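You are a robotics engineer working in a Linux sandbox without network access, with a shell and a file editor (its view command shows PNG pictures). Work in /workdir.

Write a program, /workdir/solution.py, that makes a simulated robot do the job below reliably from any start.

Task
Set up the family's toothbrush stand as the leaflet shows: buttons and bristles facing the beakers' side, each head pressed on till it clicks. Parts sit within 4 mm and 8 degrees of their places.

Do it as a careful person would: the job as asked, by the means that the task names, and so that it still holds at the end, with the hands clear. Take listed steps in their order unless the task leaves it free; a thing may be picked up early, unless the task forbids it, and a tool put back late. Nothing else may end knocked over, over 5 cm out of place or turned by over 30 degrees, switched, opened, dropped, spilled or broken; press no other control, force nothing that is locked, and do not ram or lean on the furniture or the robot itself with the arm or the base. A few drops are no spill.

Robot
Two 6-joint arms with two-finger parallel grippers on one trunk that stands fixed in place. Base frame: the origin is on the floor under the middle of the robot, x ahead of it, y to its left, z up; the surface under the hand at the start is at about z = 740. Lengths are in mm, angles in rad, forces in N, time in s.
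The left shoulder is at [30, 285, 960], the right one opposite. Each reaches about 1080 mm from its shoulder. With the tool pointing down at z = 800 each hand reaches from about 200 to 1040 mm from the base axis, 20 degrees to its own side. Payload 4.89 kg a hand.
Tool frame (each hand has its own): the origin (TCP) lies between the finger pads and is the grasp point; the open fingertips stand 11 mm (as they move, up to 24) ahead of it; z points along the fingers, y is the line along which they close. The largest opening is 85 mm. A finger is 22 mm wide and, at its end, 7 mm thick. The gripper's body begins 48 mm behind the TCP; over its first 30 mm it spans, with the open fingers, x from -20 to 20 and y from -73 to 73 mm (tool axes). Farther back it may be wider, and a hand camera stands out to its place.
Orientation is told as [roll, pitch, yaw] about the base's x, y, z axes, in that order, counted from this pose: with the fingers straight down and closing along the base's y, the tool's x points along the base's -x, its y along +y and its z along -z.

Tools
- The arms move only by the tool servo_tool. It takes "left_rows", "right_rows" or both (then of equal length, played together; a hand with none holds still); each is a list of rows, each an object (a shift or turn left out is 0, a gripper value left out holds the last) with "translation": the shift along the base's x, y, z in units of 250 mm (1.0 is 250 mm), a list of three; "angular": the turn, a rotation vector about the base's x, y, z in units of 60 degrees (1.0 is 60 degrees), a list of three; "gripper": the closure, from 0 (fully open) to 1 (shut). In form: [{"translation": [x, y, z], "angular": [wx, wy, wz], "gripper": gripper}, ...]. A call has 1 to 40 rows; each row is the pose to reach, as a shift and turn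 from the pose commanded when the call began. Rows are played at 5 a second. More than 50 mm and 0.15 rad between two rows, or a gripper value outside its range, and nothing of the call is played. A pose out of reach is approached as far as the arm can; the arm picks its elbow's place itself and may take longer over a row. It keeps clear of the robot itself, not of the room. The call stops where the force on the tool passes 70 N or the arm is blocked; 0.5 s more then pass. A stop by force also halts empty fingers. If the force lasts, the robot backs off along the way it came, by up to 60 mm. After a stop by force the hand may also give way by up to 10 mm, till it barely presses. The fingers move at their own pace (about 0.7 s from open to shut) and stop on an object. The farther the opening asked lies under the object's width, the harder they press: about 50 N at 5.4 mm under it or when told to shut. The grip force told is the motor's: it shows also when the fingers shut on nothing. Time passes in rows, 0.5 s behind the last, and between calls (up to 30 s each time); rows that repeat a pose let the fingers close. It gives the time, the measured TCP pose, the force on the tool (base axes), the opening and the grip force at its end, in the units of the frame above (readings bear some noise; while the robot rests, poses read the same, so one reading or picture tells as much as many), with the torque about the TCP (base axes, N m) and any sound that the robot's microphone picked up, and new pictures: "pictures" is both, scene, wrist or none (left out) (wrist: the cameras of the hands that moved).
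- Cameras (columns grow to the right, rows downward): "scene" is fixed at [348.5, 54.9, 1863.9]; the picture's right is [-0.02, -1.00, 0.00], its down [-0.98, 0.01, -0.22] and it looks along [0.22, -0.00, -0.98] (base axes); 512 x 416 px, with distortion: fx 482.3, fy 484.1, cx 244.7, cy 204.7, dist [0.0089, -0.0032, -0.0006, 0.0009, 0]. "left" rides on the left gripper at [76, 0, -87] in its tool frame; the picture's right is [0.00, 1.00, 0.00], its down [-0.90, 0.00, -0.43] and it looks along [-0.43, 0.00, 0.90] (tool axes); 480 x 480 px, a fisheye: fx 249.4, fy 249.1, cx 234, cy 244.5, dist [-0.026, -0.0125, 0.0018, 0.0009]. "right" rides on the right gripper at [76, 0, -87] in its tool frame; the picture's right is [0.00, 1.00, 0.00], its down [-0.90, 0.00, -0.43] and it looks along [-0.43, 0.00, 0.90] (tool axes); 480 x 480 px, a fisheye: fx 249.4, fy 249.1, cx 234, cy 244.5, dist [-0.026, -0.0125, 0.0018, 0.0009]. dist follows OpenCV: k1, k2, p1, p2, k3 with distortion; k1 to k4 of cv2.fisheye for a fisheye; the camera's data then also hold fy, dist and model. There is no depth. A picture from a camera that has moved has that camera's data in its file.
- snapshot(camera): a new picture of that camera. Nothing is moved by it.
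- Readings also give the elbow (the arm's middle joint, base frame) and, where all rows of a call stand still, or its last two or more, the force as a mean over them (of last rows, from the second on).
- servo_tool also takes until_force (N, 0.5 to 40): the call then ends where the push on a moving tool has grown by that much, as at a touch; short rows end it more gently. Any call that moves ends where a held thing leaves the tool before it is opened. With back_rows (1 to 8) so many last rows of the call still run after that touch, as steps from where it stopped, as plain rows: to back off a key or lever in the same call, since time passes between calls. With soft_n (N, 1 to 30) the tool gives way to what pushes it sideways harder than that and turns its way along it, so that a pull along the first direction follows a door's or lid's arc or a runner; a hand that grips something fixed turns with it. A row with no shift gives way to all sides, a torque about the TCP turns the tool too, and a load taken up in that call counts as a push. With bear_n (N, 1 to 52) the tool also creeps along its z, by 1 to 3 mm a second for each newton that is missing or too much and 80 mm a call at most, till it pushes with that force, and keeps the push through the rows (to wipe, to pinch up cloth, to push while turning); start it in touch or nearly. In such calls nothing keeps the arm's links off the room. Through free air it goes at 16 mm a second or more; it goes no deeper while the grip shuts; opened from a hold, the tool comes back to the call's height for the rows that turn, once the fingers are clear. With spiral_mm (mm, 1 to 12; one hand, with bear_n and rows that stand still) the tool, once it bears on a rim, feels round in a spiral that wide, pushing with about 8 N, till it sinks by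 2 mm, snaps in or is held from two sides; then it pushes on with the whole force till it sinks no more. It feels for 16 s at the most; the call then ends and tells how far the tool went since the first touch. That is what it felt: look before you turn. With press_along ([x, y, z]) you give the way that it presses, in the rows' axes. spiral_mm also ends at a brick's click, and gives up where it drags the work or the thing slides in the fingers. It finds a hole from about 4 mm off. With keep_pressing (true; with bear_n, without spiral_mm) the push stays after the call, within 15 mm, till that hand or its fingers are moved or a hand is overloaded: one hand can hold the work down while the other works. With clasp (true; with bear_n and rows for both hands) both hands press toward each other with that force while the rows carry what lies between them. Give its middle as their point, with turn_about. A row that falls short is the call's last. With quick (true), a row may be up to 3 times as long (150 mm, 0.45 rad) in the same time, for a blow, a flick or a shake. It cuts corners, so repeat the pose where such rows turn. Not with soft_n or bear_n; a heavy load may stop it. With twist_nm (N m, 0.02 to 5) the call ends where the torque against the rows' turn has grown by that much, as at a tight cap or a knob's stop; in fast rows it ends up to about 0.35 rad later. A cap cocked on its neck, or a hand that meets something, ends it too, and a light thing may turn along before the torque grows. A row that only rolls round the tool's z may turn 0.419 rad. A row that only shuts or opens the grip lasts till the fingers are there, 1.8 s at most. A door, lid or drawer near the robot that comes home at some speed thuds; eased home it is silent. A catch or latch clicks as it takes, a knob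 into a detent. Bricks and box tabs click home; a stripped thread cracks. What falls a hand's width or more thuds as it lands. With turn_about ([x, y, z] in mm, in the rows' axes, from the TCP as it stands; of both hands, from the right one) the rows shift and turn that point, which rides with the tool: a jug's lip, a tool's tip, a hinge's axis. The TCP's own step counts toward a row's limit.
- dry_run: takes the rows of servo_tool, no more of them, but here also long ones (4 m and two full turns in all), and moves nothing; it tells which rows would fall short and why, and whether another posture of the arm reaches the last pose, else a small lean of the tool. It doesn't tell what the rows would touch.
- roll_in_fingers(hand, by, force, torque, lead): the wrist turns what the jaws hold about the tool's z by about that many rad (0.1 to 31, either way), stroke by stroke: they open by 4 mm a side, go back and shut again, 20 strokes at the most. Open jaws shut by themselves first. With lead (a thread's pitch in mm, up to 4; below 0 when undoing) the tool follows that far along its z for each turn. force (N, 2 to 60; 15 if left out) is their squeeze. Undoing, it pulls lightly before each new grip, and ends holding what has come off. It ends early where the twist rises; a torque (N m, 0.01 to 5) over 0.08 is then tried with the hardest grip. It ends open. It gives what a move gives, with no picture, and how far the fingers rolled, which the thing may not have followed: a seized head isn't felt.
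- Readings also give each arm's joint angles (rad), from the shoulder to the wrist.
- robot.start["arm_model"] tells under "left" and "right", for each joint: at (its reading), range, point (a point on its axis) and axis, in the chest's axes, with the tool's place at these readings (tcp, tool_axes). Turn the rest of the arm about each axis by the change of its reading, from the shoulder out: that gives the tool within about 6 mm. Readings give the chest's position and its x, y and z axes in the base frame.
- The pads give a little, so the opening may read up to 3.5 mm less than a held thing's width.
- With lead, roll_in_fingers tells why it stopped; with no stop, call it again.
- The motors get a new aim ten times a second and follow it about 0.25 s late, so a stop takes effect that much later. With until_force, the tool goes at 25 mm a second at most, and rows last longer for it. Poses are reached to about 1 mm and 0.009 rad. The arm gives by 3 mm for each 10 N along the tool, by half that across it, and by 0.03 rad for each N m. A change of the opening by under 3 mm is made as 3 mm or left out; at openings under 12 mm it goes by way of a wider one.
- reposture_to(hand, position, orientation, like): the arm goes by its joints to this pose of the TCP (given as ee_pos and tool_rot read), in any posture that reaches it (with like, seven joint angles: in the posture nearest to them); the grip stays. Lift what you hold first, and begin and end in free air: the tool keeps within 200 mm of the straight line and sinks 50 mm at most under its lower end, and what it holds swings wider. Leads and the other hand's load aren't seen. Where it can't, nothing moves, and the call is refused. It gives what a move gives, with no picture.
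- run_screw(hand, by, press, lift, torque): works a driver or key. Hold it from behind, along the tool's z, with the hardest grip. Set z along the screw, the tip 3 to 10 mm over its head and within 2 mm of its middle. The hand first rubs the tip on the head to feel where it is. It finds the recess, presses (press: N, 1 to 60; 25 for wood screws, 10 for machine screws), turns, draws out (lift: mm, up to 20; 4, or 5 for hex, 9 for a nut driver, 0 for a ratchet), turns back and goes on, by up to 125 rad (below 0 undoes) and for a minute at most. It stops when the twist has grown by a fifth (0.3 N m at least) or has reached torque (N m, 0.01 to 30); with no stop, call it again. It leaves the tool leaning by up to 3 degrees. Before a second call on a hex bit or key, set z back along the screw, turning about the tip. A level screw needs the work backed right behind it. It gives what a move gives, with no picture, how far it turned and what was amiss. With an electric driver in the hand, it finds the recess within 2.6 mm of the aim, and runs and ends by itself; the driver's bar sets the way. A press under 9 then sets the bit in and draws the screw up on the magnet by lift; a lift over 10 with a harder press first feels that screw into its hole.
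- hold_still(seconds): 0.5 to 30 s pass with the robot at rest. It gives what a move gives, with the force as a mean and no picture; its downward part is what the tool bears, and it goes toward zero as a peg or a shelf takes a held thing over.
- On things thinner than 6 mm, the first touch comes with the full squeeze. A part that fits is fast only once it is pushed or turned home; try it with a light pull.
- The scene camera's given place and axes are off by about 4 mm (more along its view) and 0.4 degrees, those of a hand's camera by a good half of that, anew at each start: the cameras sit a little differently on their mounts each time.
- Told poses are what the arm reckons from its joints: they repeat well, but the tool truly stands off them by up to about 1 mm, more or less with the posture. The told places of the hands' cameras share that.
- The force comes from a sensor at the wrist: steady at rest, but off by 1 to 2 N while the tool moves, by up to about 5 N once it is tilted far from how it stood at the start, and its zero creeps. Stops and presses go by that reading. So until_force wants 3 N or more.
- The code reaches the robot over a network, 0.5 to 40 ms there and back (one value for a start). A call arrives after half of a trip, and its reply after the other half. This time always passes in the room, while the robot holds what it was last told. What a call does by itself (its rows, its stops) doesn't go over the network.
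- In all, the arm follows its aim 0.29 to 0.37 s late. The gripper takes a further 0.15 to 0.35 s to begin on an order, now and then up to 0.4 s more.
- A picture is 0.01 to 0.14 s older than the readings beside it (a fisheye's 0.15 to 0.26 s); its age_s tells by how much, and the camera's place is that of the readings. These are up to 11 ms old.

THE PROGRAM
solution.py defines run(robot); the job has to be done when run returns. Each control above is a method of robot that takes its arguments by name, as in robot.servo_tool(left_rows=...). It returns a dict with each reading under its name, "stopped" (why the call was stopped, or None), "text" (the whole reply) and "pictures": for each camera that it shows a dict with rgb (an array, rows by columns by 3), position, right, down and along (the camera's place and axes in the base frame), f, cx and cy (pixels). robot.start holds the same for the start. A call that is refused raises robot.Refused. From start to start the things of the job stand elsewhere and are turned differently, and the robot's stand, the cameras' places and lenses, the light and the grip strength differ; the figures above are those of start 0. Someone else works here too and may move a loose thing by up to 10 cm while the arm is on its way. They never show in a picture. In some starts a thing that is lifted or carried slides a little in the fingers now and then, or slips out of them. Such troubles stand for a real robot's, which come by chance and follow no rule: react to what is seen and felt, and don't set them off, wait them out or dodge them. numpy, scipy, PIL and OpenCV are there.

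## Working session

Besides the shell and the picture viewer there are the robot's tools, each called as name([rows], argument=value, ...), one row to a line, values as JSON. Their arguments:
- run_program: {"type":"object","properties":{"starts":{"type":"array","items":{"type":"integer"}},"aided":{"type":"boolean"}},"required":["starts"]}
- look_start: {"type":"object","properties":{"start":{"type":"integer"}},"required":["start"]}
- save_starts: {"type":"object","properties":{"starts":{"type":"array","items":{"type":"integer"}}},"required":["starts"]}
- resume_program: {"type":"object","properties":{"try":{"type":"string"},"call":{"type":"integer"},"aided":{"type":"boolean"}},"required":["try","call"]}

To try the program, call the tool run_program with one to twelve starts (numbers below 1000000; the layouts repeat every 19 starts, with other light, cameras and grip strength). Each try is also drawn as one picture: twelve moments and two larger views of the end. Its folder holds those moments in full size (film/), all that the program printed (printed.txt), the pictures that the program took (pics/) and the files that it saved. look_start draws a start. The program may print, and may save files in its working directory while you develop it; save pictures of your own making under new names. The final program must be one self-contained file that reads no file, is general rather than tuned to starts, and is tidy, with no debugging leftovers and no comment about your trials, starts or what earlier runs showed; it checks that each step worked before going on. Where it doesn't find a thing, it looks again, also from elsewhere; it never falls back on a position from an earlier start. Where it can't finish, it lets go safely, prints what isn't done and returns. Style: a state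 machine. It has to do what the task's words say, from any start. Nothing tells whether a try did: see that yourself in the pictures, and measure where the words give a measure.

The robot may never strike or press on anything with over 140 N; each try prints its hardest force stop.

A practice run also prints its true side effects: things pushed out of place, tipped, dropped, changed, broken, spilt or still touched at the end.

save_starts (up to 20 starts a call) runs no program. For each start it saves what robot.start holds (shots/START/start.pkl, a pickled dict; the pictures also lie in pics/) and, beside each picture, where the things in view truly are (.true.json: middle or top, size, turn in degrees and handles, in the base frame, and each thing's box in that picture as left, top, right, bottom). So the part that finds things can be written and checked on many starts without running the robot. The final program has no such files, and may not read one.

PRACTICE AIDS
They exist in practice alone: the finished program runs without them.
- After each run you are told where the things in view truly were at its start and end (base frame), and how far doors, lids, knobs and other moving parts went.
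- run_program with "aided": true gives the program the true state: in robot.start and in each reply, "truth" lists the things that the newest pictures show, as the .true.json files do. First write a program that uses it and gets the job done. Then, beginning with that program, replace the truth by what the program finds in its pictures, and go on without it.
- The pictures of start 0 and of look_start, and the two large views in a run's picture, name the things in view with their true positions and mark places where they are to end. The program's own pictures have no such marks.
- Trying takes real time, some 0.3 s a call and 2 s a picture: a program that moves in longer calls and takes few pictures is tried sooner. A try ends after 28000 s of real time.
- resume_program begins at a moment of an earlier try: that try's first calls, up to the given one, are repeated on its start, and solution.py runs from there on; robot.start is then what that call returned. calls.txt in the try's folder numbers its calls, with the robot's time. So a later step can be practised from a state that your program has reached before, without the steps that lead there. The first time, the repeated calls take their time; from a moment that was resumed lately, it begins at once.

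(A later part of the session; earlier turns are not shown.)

```bash
cd /workdir && ls && wc -l src/*.py && cat src/machine.py
```

```text
a1.py
a2.py
a3.py
a4.py
a5.py
a6.py
a7.py
base.py
build.py
cal.pkl
col.py
dbg.py
dev.py
e1.py
e2.py
e3.py
e4.py
ed.py
exp.py
exp2.py
f1.py
f2.py
f3.py
f4.py
f5.py
f6.py
fit1.py
fl.py
g1.py
g2.py
g3.py
g4.py
g5.py
g6.py
g7.py
h.py
kin.py
kv.py
lf.py
lg.sh
lies.pkl
mont.py
ortho.py
p1.py
p2.py
p3.py
pics
resume.sh
runs
s1.py
s2.py
s3.py
sf.py
sh.py
shots
solution.py
src
src_014
src_015
src_017
start0
t1.py
t2.py
t3.py
tr.py
u1.py
u10.py
u2.py
u3.py
u4.py
u5.py
u6.py
u7.py
u8.py
u9.py
v
w1.py
w2.py
w3.py
w4.py
w5.py
w6.py
w7.py
w8.py
w9.py
worlds.pkl
x1.py
   287 src/geometry.py
   427 src/job.py
   527 src/machine.py
   113 src/motion.py
   293 src/planning.py
   575 src/vision.py
  2222 total
# ---------------------------------------------------------------- the state machine

class State(Enum):
    SURVEY = auto()         # look the whole table over and find every thing
    CHOOSE = auto()         # take the next open step, with a hand and a grip for it
    EXAMINE = auto()        # look from all sides at a part that may have fallen over
    SLIDE = auto()          # slide a part out of a tight spot, or the stand within reach
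    APPROACH = auto()       # bring the open hand over the part and see that all is still in place
    GRASP = auto()
    GAUGE = auto()          # measure over the bare table how the part sits in the fingers
    CARRY = auto()
    ALIGN = auto()          # look at the part and its place together, and bring the one over the other
    INSERT = auto()
    SETTLE = auto()
    RELEASE = auto()
    CLICK = auto()
    VERIFY = auto()
    RECOVER = auto()        # get the hand clear after any trouble
    FINISH = auto()
    DONE = auto()


SURVEY_SPOTS = {1: [(520, 440), (740, 440), (740, 150), (520, 130)],
                -1: [(520, -50), (740, -110), (740, -300), (520, -300)]}
SURVEY_VARIANTS = [(0, 0, 0), (0, -50, 70), (-30, 50, -70), (-60, 0, 150)]      # shift in x and y, turn in degrees
CALIBRATION_TURNS = {1: (-90, 70), -1: (-60, 100)}
SIGHT = 42.0                # from this high over its place a held part doesn't hide it
CLICK_FORCE = 58.0
MAX_TRIES, MAX_TROUBLES, MAX_GAUGINGS = 8, 40, 6
# the sideways offsets at which a part is offered to its place; it is measured afresh between the lists
FEELING = [[(0, 0), *outline(1.3, 1.3, count=6)]] * 2 + [[(0, 0), *outline(2.5, 2.5, count=10)]]
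SWINGS = [0.0] + [side * angle for angle in (0.1, 0.2, 0.35, 0.5, 0.7) for side in (1, -1)]     # between the pads
# the stages of tipping the hood in: how far a corner is inside its place, how high it is, and if the hood leans on it
TIPPING = [(3, 10, 1), (3, 4, 1), (-1.3, 4, 1), (-1.3, 4, 0), (0, 3, 0)]
# the hood with an end, a side or all of its foot on the rim of the recess
PERCHES = [pose(x, y, 3.5) @ turn(y * 5 * DEG, -x * 2.7 * DEG) for x, y in ((2, 0), (-2, 0), (0, 2), (0, -2))] + [pose(z=7)]


def is_astray(thing, off):
    """Whether a part that is this far off its seat has to be set again."""
    turned = abs(yaw_of(off)) if thing.shape.symmetry else 0
    leans = tilt_of(off) > (2.4 if thing.shape is HOOD else 7) * DEG
    return norm(apply(off, thing.shape.middle) - thing.shape.middle) > 5 or turned > 7 * DEG or leans


class Job:
    """One method for each state; each returns the state that follows."""

    def __init__(self, robot):
        self.hands = {hand.side: hand for hand in (Hand(robot, "left"), Hand(robot, "right"))}
        self.scene = Scene()
        self.hand = self.step = self.plan = None
        self.tries = collections.Counter()
        self.searches = 0           # surveys since the last step was done
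        self.troubles = 0
        self.misses = 0             # times that the held part missed its place
        self.mishaps = 0            # troubles with the held part
        self.gauged = 0             # times that it was measured since it was taken up
        self.inspected = False
        self.weighed = None         # where the stand was when its places were last found to be within reach
        self.drawn = False          # whether it has been drawn nearer

    # ------------------------------------------------------------ moving about

    def way(self, hand, goal, lowest=TRAVEL_HEIGHT):
        blocks = self.scene.obstacles(hand.side, self.hands[-hand.side].aim, hand.load)
        return route(hand.side, hand.aim, goal, hand.balls, blocks, lowest)

    def travel(self, hand, goal, lowest=TRAVEL_HEIGHT, **options):
        path = self.way(hand, goal, lowest)
        if path is None:
            raise Trouble(f"the {hand.name} hand finds no free way")
        hand.follow(*path, **options)

    def park(self, hand):
        if norm((hand.aim - PARK[hand.side])[:3, 3]) > 10:
            self.travel(hand, PARK[hand.side], MAX_HEIGHT)

    def look_from(self, hand, tools):
        """Views from those of the poses that the hand can get to, with the other hand out of the way."""
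        self.park(self.hands[-hand.side])
        views = []
        for tool in tools:
            path = self.way(hand, within_reach(hand.side, tool[None])[0])
            if path:
                hand.follow(*path, look=True, gap=None if hand.load else FULL_GAP)
                views.append(hand.view().without(hand.load, hand.held))
        return views

    # ------------------------------------------------------------ the states

    def survey(self):
        scene = self.scene
        dx, dy, yaw = SURVEY_VARIANTS[self.searches % len(SURVEY_VARIANTS)]
        self.searches += 1
        hands = sorted(self.hands.values(), key=lambda hand: -hand.aim[0, 3])
        hands = [hand for hand in hands if hand.load is None or hand.calibrated]
        views = [hand.view() for hand in hands if hand.picture and not scene.room]
        for hand in hands:
            views += self.look_from(hand, [tool_down(x + dx, y + dy, MAX_HEIGHT, yaw * DEG) for x, y in SURVEY_SPOTS[hand.side]])
        scene.find_stand(views)
        if not scene.stand.found:
            return State.SURVEY if self.searches <= len(SURVEY_VARIANTS) else State.RECOVER
        for hand in hands[::-1]:
            if not hand.calibrated:
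                self.calibrate(hand, [view for view in views if view.hand is hand])
        load = self.hand and self.hand.load
        scene.update(views, load)
        log("found", [(t.name, t.pose[:3, 3].round(1).tolist(), round(yaw_of(t.pose) / DEG)) for t in scene.known])  # dbg
        return State.CARRY if load else State.CHOOSE

    def calibrate(self, hand, views):
        stand = self.scene.stand
        x, y = stand.pose[:2, 3]
        views += self.look_from(hand, [tool_down(min(x, 740), y, 1030, yaw * DEG) for yaw in CALIBRATION_TURNS[hand.side]])
        result = calibrate(hand, stand, views, self.scene.blocks(stand))
        log("calibrated", hand.name, round(result.share, 2), result.pose[:2, 3], (inverse(CAMERA_MOUNT) @ hand.mount)[:3, 3])  # dbg
        if not result.good:
            hand.mount = CAMERA_MOUNT
            raise Trouble(f"the {hand.name} camera doesn't show the stand clearly")
        hand.calibrated = True
        stand.put(result.pose)

    def choose(self):
        scene = self.scene
        if not self.drawn and (self.weighed is None or norm((scene.stand.pose - self.weighed)[:2, 3]) > 10):
            self.plan = scene.drawing_near()
            if self.plan:
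                self.hand = self.hands[self.plan.side]
                return State.SLIDE
            self.weighed = scene.stand.pose
        for step in scene.open_steps:
            if step.base is None or self.tries[step] >= MAX_TRIES or any(earlier.thing is None for earlier in step.after):
                continue
            if any(thing.doubtful for thing in scene.candidates(step)):
                self.step = step
                return State.EXAMINE
            self.step, self.plan = scene.choose(step)
            if self.plan:
                self.tries[step] += 1
                self.hand, self.inspected = self.hands[self.plan.side], False
                if isinstance(self.plan, Stroke):
                    return State.SLIDE
                log("==", self.step.name, self.hand.name, self.plan.grip.turns[0], round(self.plan.cost, 1), round(tilt_of(self.plan.grasp @ DOWN) / DEG))  # dbg
                return State.APPROACH
            if self.searches <= len(SURVEY_VARIANTS):
                return State.SURVEY
            self.tries[step] = MAX_TRIES
        if self.inspected:
            return State.FINISH
        self.inspected = True
        return State.SURVEY

    def examine(self):
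        thing = next(thing for thing in self.scene.candidates(self.step) if thing.doubtful)
        thing.doubtful = False
        x, y, _ = apply(thing.pose, thing.shape.middle)
        top = apply(thing.pose, thing.shape.corners)[:, 2].max()
        hand = self.hands[1 if y > 0 else -1]
        self.park(self.hands[-hand.side])
        views = []
        for yaw in np.sort(wrap(heading_of(thing.pose) + EIGHTHS[::2])):
            for height in (45, 80, 130, 190):
                tool = tool_down(x, y, top + height, yaw) @ pose(x=25 + 0.3 * height)
                path = self.way(hand, within_reach(hand.side, tool[None])[0], 0)
                if path and path[1][-1] > 20:
                    hand.follow(*path, look=True, gap=FULL_GAP)
                    views.append(hand.view())
                    break
        if views:
            self.scene.identify(thing, views)
        return State.CHOOSE if thing.found else State.SURVEY

    def slide(self):
        hand, thing, shift = self.hand, self.plan.thing, self.plan.shift
        log("== slide", thing.name, hand.name, round(self.plan.cost, 1), shift, round(tilt_of(thing.pose @ self.plan.start @ DOWN) / DEG))  # dbg
        self.park(self.hands[-hand.side])
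        hand.set_gap(0)
        self.travel(hand, shifted(thing.pose @ self.plan.start, UP * 30), look=True)
        view = hand.view()
        self.check_round(thing, view)
        if thing is self.scene.stand and not self.scene.refine(thing, view):
            raise Trouble("the stand can't be made out")
        start = thing.pose @ self.plan.start
        if hand.touch(start, 4, 4):
            thing.doubtful = True
            raise Trouble(f"the fingertips meet something on their way down to the {thing.name}")
        self.drawn |= thing is self.scene.stand
        hand.touch(shifted(start, shift), 15 if thing is self.scene.stand else 5, 5)
        log("  slid", (hand.pose - start)[:3, 3], hand.force)  # dbg
        hand.move(shifted(hand.aim, -6 * unit(shift)), 4)
        if thing is not self.scene.stand:
            self.scene.forget(thing)
        hand.rise(80)
        return State.SURVEY

    def approach(self):
        hand, plan, thing = self.hand, self.plan, self.plan.thing
        self.park(self.hands[-hand.side])
        pick = thing.pose @ plan.grasp
        path = self.way(hand, shifted(pick, UP * free_lift(thing, thing.pose, pick)))
        if path is None:
            raise Trouble(f"there is no free way to the {thing.name}")
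        across, down = split_at_descent(path)
        hand.follow(*across)
        hand.set_gap(plan.grip.release if thing.base is self.scene.stand else plan.grip.opening, look=True)
        self.check_round(thing, hand.view())
        hand.follow(*down, look=True)
        view = hand.view()
        self.check_round(thing, view)
        if not self.scene.refine(thing, view):
            thing.doubtful = thing.base is None
            raise Trouble(f"the {thing.name} can't be made out")
        hand.trim(view)
        return State.GRASP

    def check_round(self, target, view):
        moved = self.scene.moved(view, target)
        if moved:
            raise Trouble(f"the {moved.name} is not where it was")

    def grasp(self):
        hand, plan, thing, grip = self.hand, self.plan, self.plan.thing, self.plan.grip
        pick = thing.pose @ plan.grasp
        hand.move(shifted(pick, UP * (hand.aim - pick)[2, 3]), 6)
        if hand.touch(pick, 6, 5) and (hand.aim - pick)[2, 3] > 2:
            raise Trouble(f"the fingers meet something on their way down to the {thing.name}")
        for tighter in (0, 1.3, 2.6):
            hand.set_gap(grip.width - grip.squeeze - tighter, look=True)
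            log("grip", round(hand.gap, 1), hand.squeeze, hand.force)  # dbg
            if hand.squeeze > 9:
                break
            hand.set_gap(grip.release)
        if not hand.is_holding or hand.gap > grip.width + 2:
            thing.doubtful = thing.base is None
            raise Trouble(f"the fingers don't hold the {thing.name} as they should")
        view = hand.view()
        hand.load, hand.held = thing, between_pads(thing, inverse(view.tool) @ thing.pose, plan)
        self.locate_load(view, (2, 0.5, 0.02, 0.002, 0.002, 0.02))
        unsure = tilt_of(thing.pose) > 10 * DEG or block_distance(self.scene.stand.blocks(), thing.pose[None, :3, 3])[0] < 2
        lift = self.scene.lift_off(thing)
        self.scene.forget(thing)
        self.misses = self.mishaps = self.gauged = 0
        hand.heard = ""
        hand.move(shifted(hand.aim, UP * lift), 6)
        return State.GAUGE if unsure else State.CARRY

    def locate_load(self, view, spread, starts=()):
        """Measures how the thing sits in the fingers.

        The spread is its leeway along the pads, across them and upward; a start is a rise and a swing to try from.
        """
        hand = self.hand
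        T = view.tool @ hand.held
        across = hand.held[1, :3]
        frame = T @ pose(z=self.plan.grip.height, yaw=np.arctan2(-across[0], across[1]))
        starts = [nudge(frame, np.array([0, 0, 0, 0, swing, 0])) @ shifted(T, UP * rise) for rise, swing in starts]
        result = refit(hand.load, T, view, self.scene.blocks(hand.load), spread, frame, -1, starts)
        keep(view, hand.load, T, result.pose, self.scene)  # dbg
        hand.held = inverse(view.tool) @ result.pose

    def slippage(self, view):
        self.check_load()
        return slide_of(self.hand.load, view.tool @ self.hand.held, view, self.scene.blocks(self.hand.load))

    def hold_over_table(self, hand, height, drop, **options):
        """Takes the load to this height over a bare spot where the arm can go down by the drop; upright if it can."""
        for tool in (self.over_seat(0), hand.aim, tool_down(0, 0, 0, yaw_of(hand.aim @ DOWN))):
            corners = apply(tool @ hand.held, hand.load.shape.corners)
            foot = np.r_[corners[:, :2].mean(0), corners[:, 2].min()]
            for spot in self.scene.free_spots(hand.load, 12, hand.aim[:2, 3]):
                goal = shifted(tool, spot + UP * height - foot)
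                arm = Posture(hand.side, np.array([goal, shifted(goal, -UP * drop)]))
                path = arm.reachable.all() and arm.room(self.scene.blocks()).min() > 3 and self.way(hand, goal, 0)
                if path and path[1][-1] > 12:
                    hand.follow(*path, **options)
                    return True
        return False

    def gauge(self):
        """Over the white stand a held part's outline can't be trusted, so it is measured against the table's grey."""
        hand = self.hand
        self.gauged += 1
        if self.gauged > MAX_GAUGINGS:
            self.mishaps += 2
            raise Trouble(f"the {hand.load.name} doesn't keep still in the fingers")
        if self.hold_over_table(hand, 45, 0, look=True):
            view = hand.view()
            rise, _ = self.slippage(view)
            self.locate_load(view, (0.5, 0.1, 3, 0.001, 0.04, 0.003), list(itertools.product((0, rise), SWINGS))[1:])
        return State.CARRY

    def check_load(self):
        if not self.hand.is_holding:
            raise Trouble(f"the {self.hand.load.name} has slipped out of the fingers")

    @property
    def seated(self):
        """Where the part is to end."""
        return self.step.goal @ pose(yaw=self.plan.spin)

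    def over_seat(self, height, aside=0.0):
        """The tool's pose that has the part at this height over its seat."""
        return shifted(self.seated @ inverse(self.hand.held), UP * height + aside)

    @property
    def height(self):
        return (self.hand.pose - self.over_seat(0))[2, 3]

    def carry(self):
        hand, step = self.hand, self.step
        self.park(self.hands[-hand.side])
        self.check_load()
        arm = Posture(hand.side, self.over_seat(0)[None])
        if arm.room(self.scene.blocks())[0] < 0 or arm.stretch[0] > MAX_STRETCH + 8:
            self.mishaps += 2
            raise Trouble(f"the arm can't set the {hand.load.name} down as it sits in the fingers")
        goal = within_reach(hand.side, self.over_seat(max(step.hover + 4, step.entry + SIGHT))[None])[0]
        path = self.way(hand, goal, 0)
        if path is None:
            raise Trouble(f"there is no free way for the {hand.load.name}")
        hand.follow(*path, look=True)
        return State.ALIGN

    def align(self):
        hand, step = self.hand, self.step
        for look in range(3):
            view = hand.view()
            keep(view, hand.load, view.tool @ hand.held, view.tool @ hand.held, self.scene)  # dbg
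            if self.slippage(view)[1] > (0.3 if self.gauged else 0.12):
                hand.rise(step.hover + 4 - self.height)
                return State.GAUGE
            if step.base and not self.scene.refine(step.base, view.without(hand.load, hand.held), 0.12 if look else 0):
                raise Trouble(f"the {step.base.name} is not where it was")
            hand.trim(view)
            T = view.tool @ hand.held
            miss = (T - self.seated)[:3, 3]
            log("  miss", brief(inverse(self.seated) @ T))  # dbg
            if look == 2 or look and norm(miss[:2]) < 1.2 and tilt_of(inverse(self.seated) @ T) < 1.2 * DEG:
                break
            hand.move(self.over_seat(max(step.entry + 5, miss[2] - 5)), 5)
            if hand.touch(self.over_seat(step.entry + 5), 5, 5, look=True):
                return self.after_miss()
        return State.INSERT

    def insert(self):
        hand, step = self.hand, self.step
        for offset in FEELING[self.misses]:
            aside = self.seated[:3, :2] @ offset
            hand.move(self.over_seat(step.entry + 3, aside), 4)
            hand.tare()
            tipped = step.shape is HOOD and step.base is not None
            if tipped and not self.tip_in():
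                break
            met = (not tipped and hand.touch(self.over_seat(step.entry - 5, aside), 4, 1.5)
                   or hand.touch(self.over_seat(-5 if step.base else -15, aside), 4, 2.5))
            self.check_load()
            log("  insert", np.round(offset, 1), met, round(self.height, 1), "of", step.entry, hand.force)  # dbg
            if met and (step.base is None or self.height < step.entry - 3.5):
                return State.SETTLE
            if not met or tipped or self.height > step.entry + 3:
                break
            hand.move(self.over_seat(step.entry + 3, aside), 4)
        return self.after_miss()

    def tip_in(self):
        """Dips a corner of the hood into the recess, lays it against the walls and levels the hood there."""
        hand = self.hand
        ways = []
        for x, y in ((1, 1), (-1, 1), (1, -1), (-1, -1)):
            corner = HOOD.corners.max(0) * [x, y, 0]
            ways.append([self.step.goal @ pose(*corner + [-x * inside, -y * inside, height])
                         @ turn(-y * leans * 6 * DEG, x * leans * 3.5 * DEG) @ pose(*-corner)
                         @ pose(yaw=self.plan.spin) @ inverse(hand.held) for inside, height, leans in TIPPING])
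        leaning = np.array(ways)[:, 2]
        room = clearance(hand.side, leaning, hand_balls(round(hand.gap)), self.scene.obstacles(hand.side, PARK[-hand.side]))
        cost = ramp(room, 10, 0) + ramp(Posture(hand.side, leaning).stretch, 798, 815) + [0, 0, 0.3, 0.3]
        for stage, tool in enumerate(ways[cost.argmin()]):
            stopped = hand.touch(tool, 6, 2)
            log("  tip", cost.argmin(), stage, stopped, hand.force, brief(inverse(tool) @ hand.pose))  # dbg
            if stopped and stage < 2:
                return False
        return True

    def after_miss(self):
        self.misses += 1
        self.hand.rise(self.step.hover + 4 - self.height)
        if self.misses == len(FEELING):
            self.mishaps += 2
            raise Trouble(f"the {self.hand.load.name} doesn't go into its place")
        return State.GAUGE

    def push(self, limit, is_home):
        """Pushes down in small steps, giving way to the side, till the part is home or the force is reached."""
        hand = self.hand
        for _ in range(25):
            if is_home() or hand.force[2] > limit:
                break
            down = np.clip(0.4 * (limit - hand.force[2]) + 1, 2, 4)
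            hand.move(shifted(hand.aim, [*np.clip(0.1 * hand.force[:2], -0.6, 0.6), -down]), 2.5)
            log("  push", hand.pose[:3, 3], hand.force, hand.heard)  # dbg
        for _ in range(4):
            if hand.force[2] > 4:
                hand.move(shifted(hand.aim, UP * 0.5 * hand.force[2]), 5)

    def settle(self):
        """Sees the part all the way down; a head goes as far as its catch."""
        if self.step.clicks:
            self.push(15, lambda: self.height < 9)
        elif self.step.base:
            self.push(7, lambda: self.height < 2.5)
            if self.height > 3:
                return self.after_miss()
        return State.RELEASE

    def release(self):
        hand, thing = self.hand, self.hand.load
        thing.put(hand.pose @ hand.held, self.step.base)
        self.step.stray, hand.load = thing, None
        hand.set_gap(self.plan.grip.release if self.step.base else self.plan.grip.opening)
        hand.rise(free_lift(thing, thing.pose, hand.aim), look=True)
        if self.step.base is None:
            thing.put(shifted(self.seated, UP * (TABLE - apply(self.seated, thing.shape.corners)[:, 2].min())))
            thing.doubtful = True
            return State.CHOOSE
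        return State.CLICK if self.step.clicks else State.VERIFY

    def click(self):
        """Presses the head home with the shut fingertips."""
        hand, head = self.hand, self.plan.thing
        for _ in range(3):
            if "snap" in hand.heard:
                return State.VERIFY
            self.scene.refine(head, hand.view(), 0.1)
            lean = hand.aim[2, 0]
            tip = [-10.5 * np.sign(lean) * (abs(lean) > 0.07), 0, fingertip(0)]
            onto = shifted(hand.aim, apply(head.pose, UP * HEAD_LENGTH) - apply(hand.aim, tip))
            hand.move(shifted(onto, UP * 8), 6, gap=0)
            hand.set_gap(0)
            hand.tare()
            if not hand.touch(shifted(onto, -UP * 16), 4, 2.5):
                self.scene.forget(head)
                raise Trouble(f"the {self.step.name} has not stayed in its place")
            log("  click from", (hand.pose - onto)[:3, 3])  # dbg
            self.push(CLICK_FORCE, lambda: "snap" in hand.heard or (hand.pose - onto)[2, 3] < -self.step.entry)
            hand.move(shifted(onto, UP * 12), 6)
            hand.set_gap(self.plan.grip.release, look=True)
        if "snap" not in hand.heard:
            self.tries[self.step] = MAX_TRIES
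            raise Trouble(f"the {self.step.name} doesn't click")
        return State.VERIFY

    def verify(self):
        step, thing = self.step, self.plan.thing
        view = self.hand.view()
        if step.base is self.scene.stand:
            self.scene.refine(step.base, view)
        blocks, frame = self.scene.blocks(thing), self.seated @ pose(*thing.shape.middle)
        starts = [self.seated @ perch for perch in PERCHES if thing.shape is HOOD]
        result = refit(thing, self.seated, view, blocks, (1, 1, 1, 0.03, 0.03, 0.05), frame, 0.05, starts)
        keep(view, thing, self.seated, result.pose, self.scene)  # dbg
        off = inverse(self.seated) @ result.pose
        log("  verify", brief(off), support(thing, [result.pose], [view], blocks), self.hand.heard)  # dbg
        thing.put(result.pose, step.base)
        if result.share < 0.3 and self.scene.is_gone(thing, [view]):
            self.scene.forget(thing)
            raise Trouble(f"the {thing.name} has not stayed in its place")
        turned = self.seated @ pose(yaw=np.pi)
        backwards = thing.shape is HANDLE and np.diff(front_votes(thing, [self.seated, turned], [view], blocks))[0] > 0.03
        if backwards:
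            thing.put(turned, step.base)
        if backwards or not step.clicks and result.share > 0.7 and is_astray(thing, off):
            print(f"The {thing.name} doesn't sit right.")
            return State.CHOOSE
        thing.put(self.seated, step.base)
        step.thing, step.stray = thing, None
        self.searches = 0
        return State.CHOOSE

    def recover(self):
        self.troubles += 1
        if self.troubles > MAX_TROUBLES:
            return State.FINISH
        hand = self.hand
        if hand and self.plan:
            self.scene.failed[self.plan.key] += 1
            if not hand.is_holding:
                hand.load = None
            elif hand.load is None:
                hand.set_gap(hand.gap + 8)
            hand.rise(60)
            if hand.load:
                self.mishaps += 1
                self.misses = 0
                if self.mishaps > 2:
                    self.put_down(hand)
        return State.SURVEY

    def put_down(self, hand):
        """Sets what the hand holds on a free spot of the table, or else where the hand is, and lets go."""
        thing = hand.load
        self.hold_over_table(hand, 30, 35)
        foot = apply(hand.aim @ hand.held, thing.shape.corners)[:, 2].min()
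        hand.touch(shifted(hand.aim, UP * (TABLE - 15 - foot)), 4, 3)
        hand.load = None
        hand.set_gap(hand.gap + 10)
        hand.rise(free_lift(thing, hand.pose @ hand.held, hand.aim) + 10)

    def finish(self):
        undone = [step.name for step in self.scene.open_steps]
        print("Not done: " + ", ".join(undone) if undone else "The toothbrush stand is set up.")
        for hand in sorted(self.hands.values(), key=lambda hand: hand is not self.hand):
            if hand.load and hand.is_holding:
                self.put_down(hand)
            self.park(hand)
        return State.DONE


def run(robot):
    job = Job(robot)
    state = State.SURVEY
    while state is not State.DONE:
        try:
            state = getattr(job, state.name.lower())()
        except (Trouble, robot.Refused) as trouble:
            print(f"{state.name.capitalize()}: {trouble}")
            state = State.DONE if state is State.FINISH else State.RECOVER
```

```bash
cd /workdir && cat src/job.py
```

```text
# ---------------------------------------------------------------- the leaflet's steps

@dataclass(eq=False)
class Step:
    name: str
    shape: Shape
    colour: str
    onto: object            # the stand, the step whose part carries this one, or None for the table
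    seat: np.ndarray        # the part's pose on that
    entry: float            # how high over its seat the part first meets it
    clicks: bool = False
    over: float = 0.0       # how high over its seat it passes what it is to cover
    after: tuple = ()       # steps that can't be made up for once this one is done
    thing: Thing = None     # the part, once the step is done
    stray: Thing = None     # a part that was brought here and doesn't sit right

    @property
    def base(self):
        return self.onto.thing if isinstance(self.onto, Step) else self.onto

    @property
    def goal(self):
        return self.seat if self.base is None else self.base.pose @ self.seat

    @property
    def hover(self):
        return max(self.entry, self.over) + 6

    def takes(self, part):
        return part.shape is self.shape and part.colour == self.colour


def set_down(thing, T):
    """The step of putting a part on the table. The fingers that right a ring stand out under it, so it drops the last bit."""
    drop = 10.0 if thing.shape is RING and not thing.upright else 0.0
    return Step(f"setting the {thing.name} down", thing.shape, thing.colour, None, shifted(T, UP * drop), 0.0)


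def leaflet_steps(stand):
    handles = [Step(f"{colour} handle", HANDLE, colour, stand, pose(x, y, HOLE_FLOOR), STAND_TOP - HOLE_FLOOR)
               for colour, (x, y) in SOCKETS.items()]
    rings = [Step(f"{h.colour} ring", RING, h.colour, h, pose(z=HANDLE_SHOULDER), HANDLE_LENGTH - HANDLE_SHOULDER)
             for h in handles]
    home = HANDLE_SHOULDER + RING_HEIGHT
    heads = [Step(f"head on the {h.name}", HEAD, None, h, pose(z=home), HANDLE_LENGTH - home, True, after=(ring,))
             for h, ring in zip(handles, rings)]
    covers = [Step(f"cover on the {h.onto.name}", COVER, None, h, pose(0, -5.3, HEAD_LENGTH + 2 - COVER_HEIGHT),
                   COVER_HEIGHT - 2) for h in heads]
    spares = [Step(f"spare head {k}", HEAD, None, stand, pose(x, y, PEG_FOOT), PEG_TOP - PEG_FOOT, True)
              for k, (x, y) in enumerate(PEGS, 1)]
    hood = Step("hood", HOOD, None, stand, pose(*RECESS, RECESS_FLOOR), STAND_TOP - RECESS_FLOOR,
                over=PEG_FOOT + HEAD_LENGTH - RECESS_FLOOR, after=tuple(spares))
    beakers = [Step(f"{colour} beaker", BEAKER, colour, stand, pose(x, y, HOLE_FLOOR), STAND_TOP - HOLE_FLOOR)
               for colour, (x, y) in BEAKER_HOLES.items()]
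    tube = Step("tube", TUBE, None, stand, pose(*TUBE_HOLE, HOLE_FLOOR), STAND_TOP - HOLE_FLOOR)
    return handles + rings + heads + covers + spares + [hood] + beakers + [tube]


# ---------------------------------------------------------------- what stands where

TRAVEL_HEIGHT = 1010.0
HANDY = (620.0, 0.0)        # within easy reach of both hands
MAX_PULL = 40.0             # the stand may be drawn this far from its place
HOLE_PLAY = 13.4            # of the shut fingertips in a beaker's hole
EIGHTHS = np.arange(0, 360, 45) * DEG
PARK = {1: tool_down(330, 450, MAX_HEIGHT), -1: tool_down(330, -340, MAX_HEIGHT)}


def free_lift(thing, T, tool):
    """How far the open hand has to rise till its fingertips are over the thing."""
    top = max(apply(frame, [0, 0, z * size[2]])[2] for frame, size in thing.blocks(T) for z in (-1, 1))
    return max(top, apply(T, thing.shape.corners)[:, 2].max()) + 10 - apply(tool, [[-11, 0, 24], [11, 0, 24]])[:, 2].min()


class Scene:
    """The things of the job as the cameras last showed them, and the ways of moving them."""

    def __init__(self):
        self.room = None
        self.failed = collections.Counter()
        self.stand, self.rack = Thing("stand", STAND), Thing("rack", RACK)
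        self.steps = leaflet_steps(self.stand)
        order = (HEAD, HANDLE, BEAKER, TUBE, HOOD, COVER, RING)
        names = dict(zip(order, ("head", "handle", "beaker", "tube", "hood", "cover", "ring")))
        self.parts = [Thing(f"{step.colour or ''} {names[step.shape]}".strip(), step.shape, step.colour)
                      for step in sorted(self.steps, key=lambda step: order.index(step.shape))]

    @property
    def known(self):
        return [thing for thing in [self.stand, self.rack] + self.parts if thing.found]

    @property
    def open_steps(self):
        return [step for step in self.steps if step.thing is None]

    def blocks(self, *left_out):
        fixed = self.room.blocks if self.room else []
        return fixed + [b for thing in self.known if thing not in left_out for b in thing.blocks()]

    def obstacles(self, side, other_tool, *left_out):
        return self.blocks(*left_out) + (self.room.walls if self.room else []) + arm_blocks(-side, other_tool)

    def is_gone(self, thing, views):
        """Whether the views show the thing's place well, and no such thing there."""
        blocks = self.blocks(thing)
        (score,), (amount,) = support(thing, [thing.pose], views, blocks)
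        return amount > 0.6 and score < 0.12 and fit(thing, thing.pose, views, blocks, reach=3).share < 0.4

    def forget(self, thing):
        thing.put(None)
        for step in self.steps:
            if thing in (step.thing, step.stray):
                step.thing = step.stray = None
        for part in self.parts:
            if part.base is thing:
                self.forget(part)

    def find_stand(self, views):
        self.room = self.room or Room(views)
        self._find_base(self.stand, views)

    def _find_base(self, thing, views):
        earlier = thing.pose if thing.found else None
        kept = thing.found and fit(thing, earlier, views, self.blocks(thing), reach=4)
        thing.put(None)
        afresh = self._search(thing, views, [np.eye(4)])
        if kept and kept.share > 0.4 and not (afresh and afresh.closeness > kept.closeness + 0.05):
            thing.put(kept.pose)
        elif afresh:
            turned = kept and thing is self.rack and afresh.pose[:3, 0] @ earlier[:3, 0] < 0
            thing.put(afresh.pose @ pose(yaw=np.pi if turned else 0))

    def level_at(self, points):
        """The height of what a loose thing would lie on at each point: the table, the rack or the stand."""
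        low = np.asarray(points) * [1, 1, 0] + UP * (TABLE + 1)
        on = [top * (block_distance(base.blocks(), low) < 0) for base, top in ((self.stand, STAND_TOP), (self.rack, RACK_TOP))
              if base.found]
        return TABLE + np.max(on + [np.zeros(len(low))], 0)

    def _search(self, thing, views, rests, level=TABLE):
        blocks = self.blocks(thing)

        def allowed(spots):
            free = block_distance(blocks + thing.mistaken, spots) > 2
            return free & self.room.on_table(spots) & (self.level_at(spots) == level)

        return search(thing, views, blocks, allowed, [pose(z=level - TABLE) @ rest for rest in rests])

    def _search_rack(self, head, views):
        blocks = self.blocks(self.rack)
        for x in RACK_PEGS:
            T = self.rack.pose @ pose(x, 0, RACK_TOP)
            if block_distance(blocks, apply(T, [[0, 0, 15]]))[0] > 0:
                result = fit(head, face_forward(head, T, views, blocks), views, blocks, (1.5, 1.5, 1e-3, 1e-5, 1e-5, 0.1), 3)
                taken = block_distance(blocks, apply(result.pose, [[0, 0, 15]]))[0] < 0
                if support(head, [result.pose], views, blocks)[0][0] > 0.22 and not taken:
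                    return head.put(result.pose, self.rack)

    def update(self, views, carried=None):
        """Checks each thing against the views, and looks for those that are not where they were."""
        first = not self.room.leaflet.found
        self._find_base(self.stand, views)
        if first and self.stand.found:
            self.room.find_leaflet(views, self.stand.blocks())
        self._find_base(self.rack, views)
        if not self.stand.found:
            return
        for part in self.parts:
            if part.found and self.is_gone(part, views):
                log("gone", part.name)  # dbg
                self.forget(part)
            elif part.found and part.base is None:
                result = fit(part, part.pose, views, self.blocks(part), reach=4)
                part.put(result.pose if result.share > 0.35 else None)
        missing = [part for part in self.parts if not part.found and part is not carried]
        for part in missing:
            if part.shape is HEAD and self.rack.found:
                self._search_rack(part, views)
            for level in (TABLE,) if first else (TABLE, TABLE + RACK_TOP, TABLE + STAND_TOP):
                result = None if part.found else self._search(part, views, [np.eye(4)] + part.shape.rests * (not first), level)
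                if result:
                    part.put(result.pose)
                    part.doubtful = not first
            if not first:  # dbg
                log("sought", part.name, part.found and part.pose[:3].round(2).tolist())  # dbg
        if first:
            self.room.find_clutter(views, self.blocks())

    def identify(self, thing, views):
        """Tells from close views how a loose part lies, or that it isn't there."""
        spot = apply(thing.pose, [thing.shape.middle])
        result = lie_of(thing, thing.pose, views, self.blocks(thing), self.level_at(spot)[0])
        log("  identified", thing.name, apply(result.pose, thing.shape.middle), round(tilt_of(result.pose) / DEG), round(heading_of(result.pose) / DEG), round(result.share, 2), len(views))  # dbg
        thing.mistaken = [] if result.share > 0.42 else thing.blocks()
        thing.put(None if thing.mistaken else result.pose)

    def moved(self, view, target):
        """A thing near the target that the view doesn't show in its place, or None."""
        near = [thing for thing in self.known if thing.base is None and norm((thing.pose - target.pose)[:2, 3]) < 250]
        return next((thing for thing in near if self.is_gone(thing, [view])), None)

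    def refine(self, thing, view, gain=0.0):
        """Measures a thing, and what it stands in, afresh from a close view. Tells whether it was made out."""
        based = thing.base is not None and self.refine(thing.base, view, gain)
        start = frame = thing.pose
        if thing is self.stand:
            start = frame = pose(*start[:2, 3], TABLE, yaw_of(start))
            spread, gain = (3, 3, 1, 1e-4, 1e-4, 0.02), -1
        elif thing.base is None:
            spread, frame = (3, 3, 1e-3, 1e-5, 1e-5, 0.15), pose(*apply(start, thing.shape.middle))
        elif thing.base is self.rack:
            spread = (0.7, 0.7, 1e-3, 1e-5, 1e-5, 0.15)
        elif thing.base is self.stand:
            return based    # its hole tells its place better than its outline, which mirrors the white stand
        else:
            spread = (0.6, 0.6, 1e-3, 1e-5, 1e-5, 0.02)
        blocks = self.blocks(thing)
        result = refit(thing, start, view, blocks, spread, frame, gain)
        if thing is self.stand and result.share < 0.75:
            result = refit(thing, start, view, blocks, spread, frame, gain, [fit(thing, start, [view], blocks, reach=12).pose])
        keep(view, thing, start, result.pose, self)  # dbg
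        if result.good:
            thing.put(result.pose, thing.base)
        return based or result.share > (0.42 if thing is self.stand else 0.35) and result.count >= 12

    def candidates(self, step):
        if step.stray:
            return [step.stray]
        used = [s.thing or s.stray for s in self.steps]
        return [part for part in self.parts if part.found and step.takes(part) and part not in used]

    def standing(self, step):
        return [thing for thing in self.candidates(step) if thing.upright]

    def _costs(self, side, thing, T, base, opened, lift, like=None):
        """The grips' costs for the thing at T on that base."""
        touching = [t for t in self.known if t is not thing and base is not None
                    and (t is base or t is base.base or t.base is base) and t.shape in (HANDLE, RING, HEAD)
                    and base.shape not in (STAND, RACK)]
        grip = GRIPS[thing.shape][0]
        lift = max(lift, free_lift(thing, T, T @ grip.grasp(0, 0)) if T[2, 2] > 0.9 else 40)
        return grip_costs(side, thing, T, lift, opened and base is not self.stand,
                          self.obstacles(side, PARK[-side], thing, *touching), [b for t in touching for b in t.blocks()], like)

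    def _has_routes(self, step, plan):
        """Whether there is a free way to the part, from there to its goal, and away again."""
        side, thing, grip = plan.side, plan.thing, plan.grip
        seated = step.goal @ pose(yaw=plan.spin)
        pick, place = thing.pose @ plan.grasp, seated @ plan.grasp
        others = self.obstacles(side, PARK[-side], thing)
        loaded = np.vstack([hand_balls(round(grip.width)), load_balls(thing, inverse(plan.grasp))])
        for T, tool, gap in ((thing.pose, pick, grip.opening), (seated, place, grip.release)):
            clear = shifted(tool, UP * free_lift(thing, T, tool))
            if not route(side, PARK[side], clear, hand_balls(round(gap)), others + thing.blocks(T), TRAVEL_HEIGHT):
                return False
        return bool(route(side, shifted(pick, UP * self.lift_off(thing)), shifted(place, UP * step.hover), loaded, others))

    def lift_off(self, thing):
        """How far a thing has to rise to be free of what it stands in."""
        if thing.base in (None, self.rack):
            return 30.0
        return max(step.hover for step in self.steps if step.shape is thing.shape) + 4

    def _rank(self, plan):
        return plan.cost + 2 * self.failed[plan.key]

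    def _first_workable(self, step, plans):
        return next((plan for plan in sorted(plans, key=self._rank)[:30] if self._has_routes(step, plan)), None)

    def plan(self, step):
        """The best way of doing the step with one grip, or None."""
        plans = []
        for side in (1, -1):
            places = None
            for thing in self.standing(step):
                places = places or self._costs(side, thing, step.goal, step.base, False, step.hover)
                picks = self._costs(side, thing, thing.pose, thing.base, True, self.lift_off(thing))
                plans += pair_up(side, thing, picks, places, yaw_of(step.goal) - yaw_of(thing.pose))
        return self._first_workable(step, plans)

    def free_spots(self, thing, count, near=HANDY):
        """Spots on the table with room round them; unless told otherwise, within easy reach of both hands."""
        spots = CELLS[::5, ::5].reshape(-1, 3)
        spots = spots[self.room.on_table(spots, 70)]
        room = block_distance(self.blocks(thing), spots + UP * 10)
        merit = np.minimum(room, 90) - 0.15 * norm(spots[:, :2] - near)
        chosen = []
        for spot in spots[np.argsort(-np.where(room > 45, merit, -np.inf))[:np.sum(room > 45)]]:
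            if len(chosen) < count and all(norm(spot - other) > 100 for other in chosen):
                chosen.append(spot)
        return chosen

    def _moves(self, thing, rests, yaws, count):
        """Ways of putting a loose thing elsewhere on the table: (that step, its plans)."""
        picks = {side: self._costs(side, thing, thing.pose, thing.base, True, self.lift_off(thing)) for side in (1, -1)}
        for spot, yaw, rest in itertools.product(self.free_spots(thing, count), yaws, rests):
            stop = set_down(thing, pose(*spot, yaw) @ rest)
            plans = [plan for side, pick in picks.items()
                     for plan in pair_up(side, thing, pick, self._costs(side, thing, stop.goal, None, True, 30, pick), 0.0)]
            if plans:
                yield stop, plans

    def _cheapest(self, options):
        """Of (added cost, step, plans), the first that can be done: (whole cost, step, plan)."""
        ranked = [(extra + min(self._rank(plan) for plan in plans), stop, plans) for extra, stop, plans in options]
        for cost, stop, plans in sorted(ranked, key=lambda option: option[0])[:8]:
            plan = np.isfinite(cost) and self._first_workable(stop, plans)
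            if plan:
                return cost, stop, plan
        return np.inf, None, None

    def relay(self, step):
        """A move that first sets the part down where it is handier: (cost of both moves, that step, its plan)."""
        options = []
        for thing in self.standing(step)[:2]:
            places = {side: self._costs(side, thing, step.goal, step.base, False, step.hover) for side in (1, -1)}
            for stop, plans in self._moves(thing, [np.eye(4)], EIGHTHS if thing.shape.symmetry else [0], 2):
                onward = [plan.cost for side, place in places.items() for plan in
                          pair_up(side, thing, self._costs(side, thing, stop.goal, None, True, 30, place), place, 0.0)]
                options.append((min(onward, default=np.inf), stop, plans))
        return self._cheapest(options)

    def righting(self, thing):
        """A move that stands a fallen part up, or else lays it where that can be done: (step, plan)."""
        cost, *move = self._cheapest([(0, *move) for move in self._moves(thing, [np.eye(4)], EIGHTHS, 5)])
        if cost < 12:
            return move
        options = []
        slanting = np.abs(np.abs(TILTS) - 45 * DEG) < 16 * DEG
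        for stop, plans in self._moves(thing, [rest for rest in thing.shape.rests if rest[2, 2] > -0.5], EIGHTHS[2:7], 3):
            onward = [table[:, slanting].min() for side in (1, -1) for table in self._costs(side, thing, stop.goal, None, True, 30)]
            options.append((min(onward) + 8, stop, plans))
        return min((cost, *move), self._cheapest(options), key=lambda option: option[0])[1:]

    def _lane_is_free(self, thing, shift):
        """Whether the thing can slide that way without meeting another or nearing the table's edge."""
        points = np.vstack([apply(T, list(itertools.product(*[np.linspace(-half, half, int(half / 5) + 2) for half in size[:3]])))
                            for T, size in thing.blocks()])
        others = self.blocks(thing, *[part for part in self.parts if part.base not in (None, self.rack) and thing is self.stand])
        room = block_distance(others, points + np.linspace(0, 1, 12)[:, None, None] * shift).min(1)
        return room.min() > min(room[0], 5) - 1 and self.room.on_table(points + shift, 30).all()

    def _strokes(self, thing, starts, shift, extra):
        """The strokes that can be made from these tool poses, the best one for each hand."""
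        for side in (1, -1):
            blocks = self.obstacles(side, PARK[-side], thing)
            cost = np.max([pose_cost(side, shifted(starts, shift * k), 60, 0, blocks, []) for k in np.linspace(0, 1, 5)], 0)
            if np.isfinite(cost).any():
                yield Stroke(cost.min() + extra, side, thing, inverse(thing.pose) @ starts[cost.argmin()], shift)

    def _first_stroke(self, strokes):
        for stroke in sorted(strokes, key=self._rank):
            side, start = stroke.side, stroke.thing.pose @ stroke.start
            if route(side, PARK[side], shifted(start, UP * 30), hand_balls(0), self.obstacles(side, PARK[-side]), TRAVEL_HEIGHT):
                return stroke
        return None

    def freeing(self, thing):
        """A stroke that slides a part which no grip can take out into the open, or None."""
        corners, middle = apply(thing.pose, thing.shape.corners), apply(thing.pose, thing.shape.middle)
        square, balls = yaw_of(self.stand.pose), hand_balls(0)
        tools = np.array([tool_down(*middle, square + yaw) @ turn(y=lean * DEG) @ pose(z=-fingertip(0))
                          for yaw in EIGHTHS for lean in (0, 25, -25, 45, -45)])
        tools[:, 2, 3] += corners[:, 2].min() + 3 - TABLE - over_table(tools, balls)
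        if np.ptp(corners[:, 2]) > RACK_TOP + 10:
            tools = np.vstack([tools, shifted(tools, UP * (RACK_TOP + 1))])

        def tightness(shift):
            room = block_distance(self.blocks(thing), corners + shift).min()
            return 6 * ramp(room, 80, 0) + norm((middle + shift)[:2] - HANDY) / 100

        strokes = []
        for way in [pose(yaw=square + angle)[:3, 0] for angle in np.arange(0, 360, 15) * DEG]:
            shifts = [way * length for length in (50, 90, 140, 200)
                      if tightness(way * length) < tightness(0) - 0.4 and self._lane_is_free(thing, way * length)]
            if shifts:
                behind = np.array([shifted(tools, -way * back) for back in np.arange(130, 0, -4)])
                apart = np.cumprod(distance(behind, balls, thing.blocks()) > 4, 0).sum(0)
                starts = behind[apart - 1, np.arange(len(tools))][(apart > 0) & (apart < len(behind))]
                for shift in shifts if len(starts) else ():
                    strokes += self._strokes(thing, starts, shift + 6 * way, tightness(shift) + norm(shift) / 100)
        return self._first_stroke(strokes)

    def placing_costs(self, T):
        """How awkward each step's placing would be with the stand at T."""
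        trial = Scene()
        trial.room = self.room
        trial.stand.put(T)
        costs = []
        for step in trial.steps:
            step.thing = next(part for part in trial.parts if not part.found and step.takes(part))
            step.thing.put(step.goal, step.base)
            costs.append(min(grip.cost + table.min() for side in (1, -1) for grip, table in
                             zip(GRIPS[step.shape], trial._costs(side, step.thing, step.goal, step.base, False, step.hover))))
        return np.minimum(costs, 30)

    def drawing_near(self):
        """A stroke in a beaker's hole that brings the stand's far places within reach; None if they all are."""
        stand = self.stand
        now = self.placing_costs(stand.pose)
        log("placing costs", now)  # dbg
        holes = [step.goal @ pose(z=STAND_TOP - HOLE_FLOOR - 14) for step in self.open_steps if step.shape is BEAKER and not step.stray]
        strokes = []
        for angle in np.arange(112.5, 250, 22.5) * DEG if now.max() > 12 and holes else ():
            way = pose(yaw=angle)[:3, 0]
            gain = self._lane_is_free(stand, way * MAX_PULL) and np.sum(now - self.placing_costs(shifted(stand.pose, way * MAX_PULL)))
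            for hole in holes if gain > 5 else ():
                lever = abs(np.cross((hole - stand.pose)[:3, 3], way)[2])
                starts = np.array([tool_down(*hole[:3, 3] + UP * fingertip(0), angle + yaw) for yaw in (0, np.pi)])
                strokes += self._strokes(stand, starts, way * (MAX_PULL + HOLE_PLAY), lever / 30 - gain)
        return self._first_stroke(strokes)

    def choose(self, step):
        """The next move towards doing the step: (step, plan), directly or by way of the table."""
        plan = self.plan(step)
        if plan is None or plan.cost > 8:
            cost, stop, first = self.relay(step)
            if cost + 2 < (plan.cost if plan else np.inf):
                return stop, first
        for thing in self.candidates(step):
            if plan is None and not thing.upright:
                stop, first = self.righting(thing)
                if first:
                    return stop, first
        for thing in self.candidates(step):
            plan = plan or thing.base is None and self.freeing(thing)
        return step, plan
```

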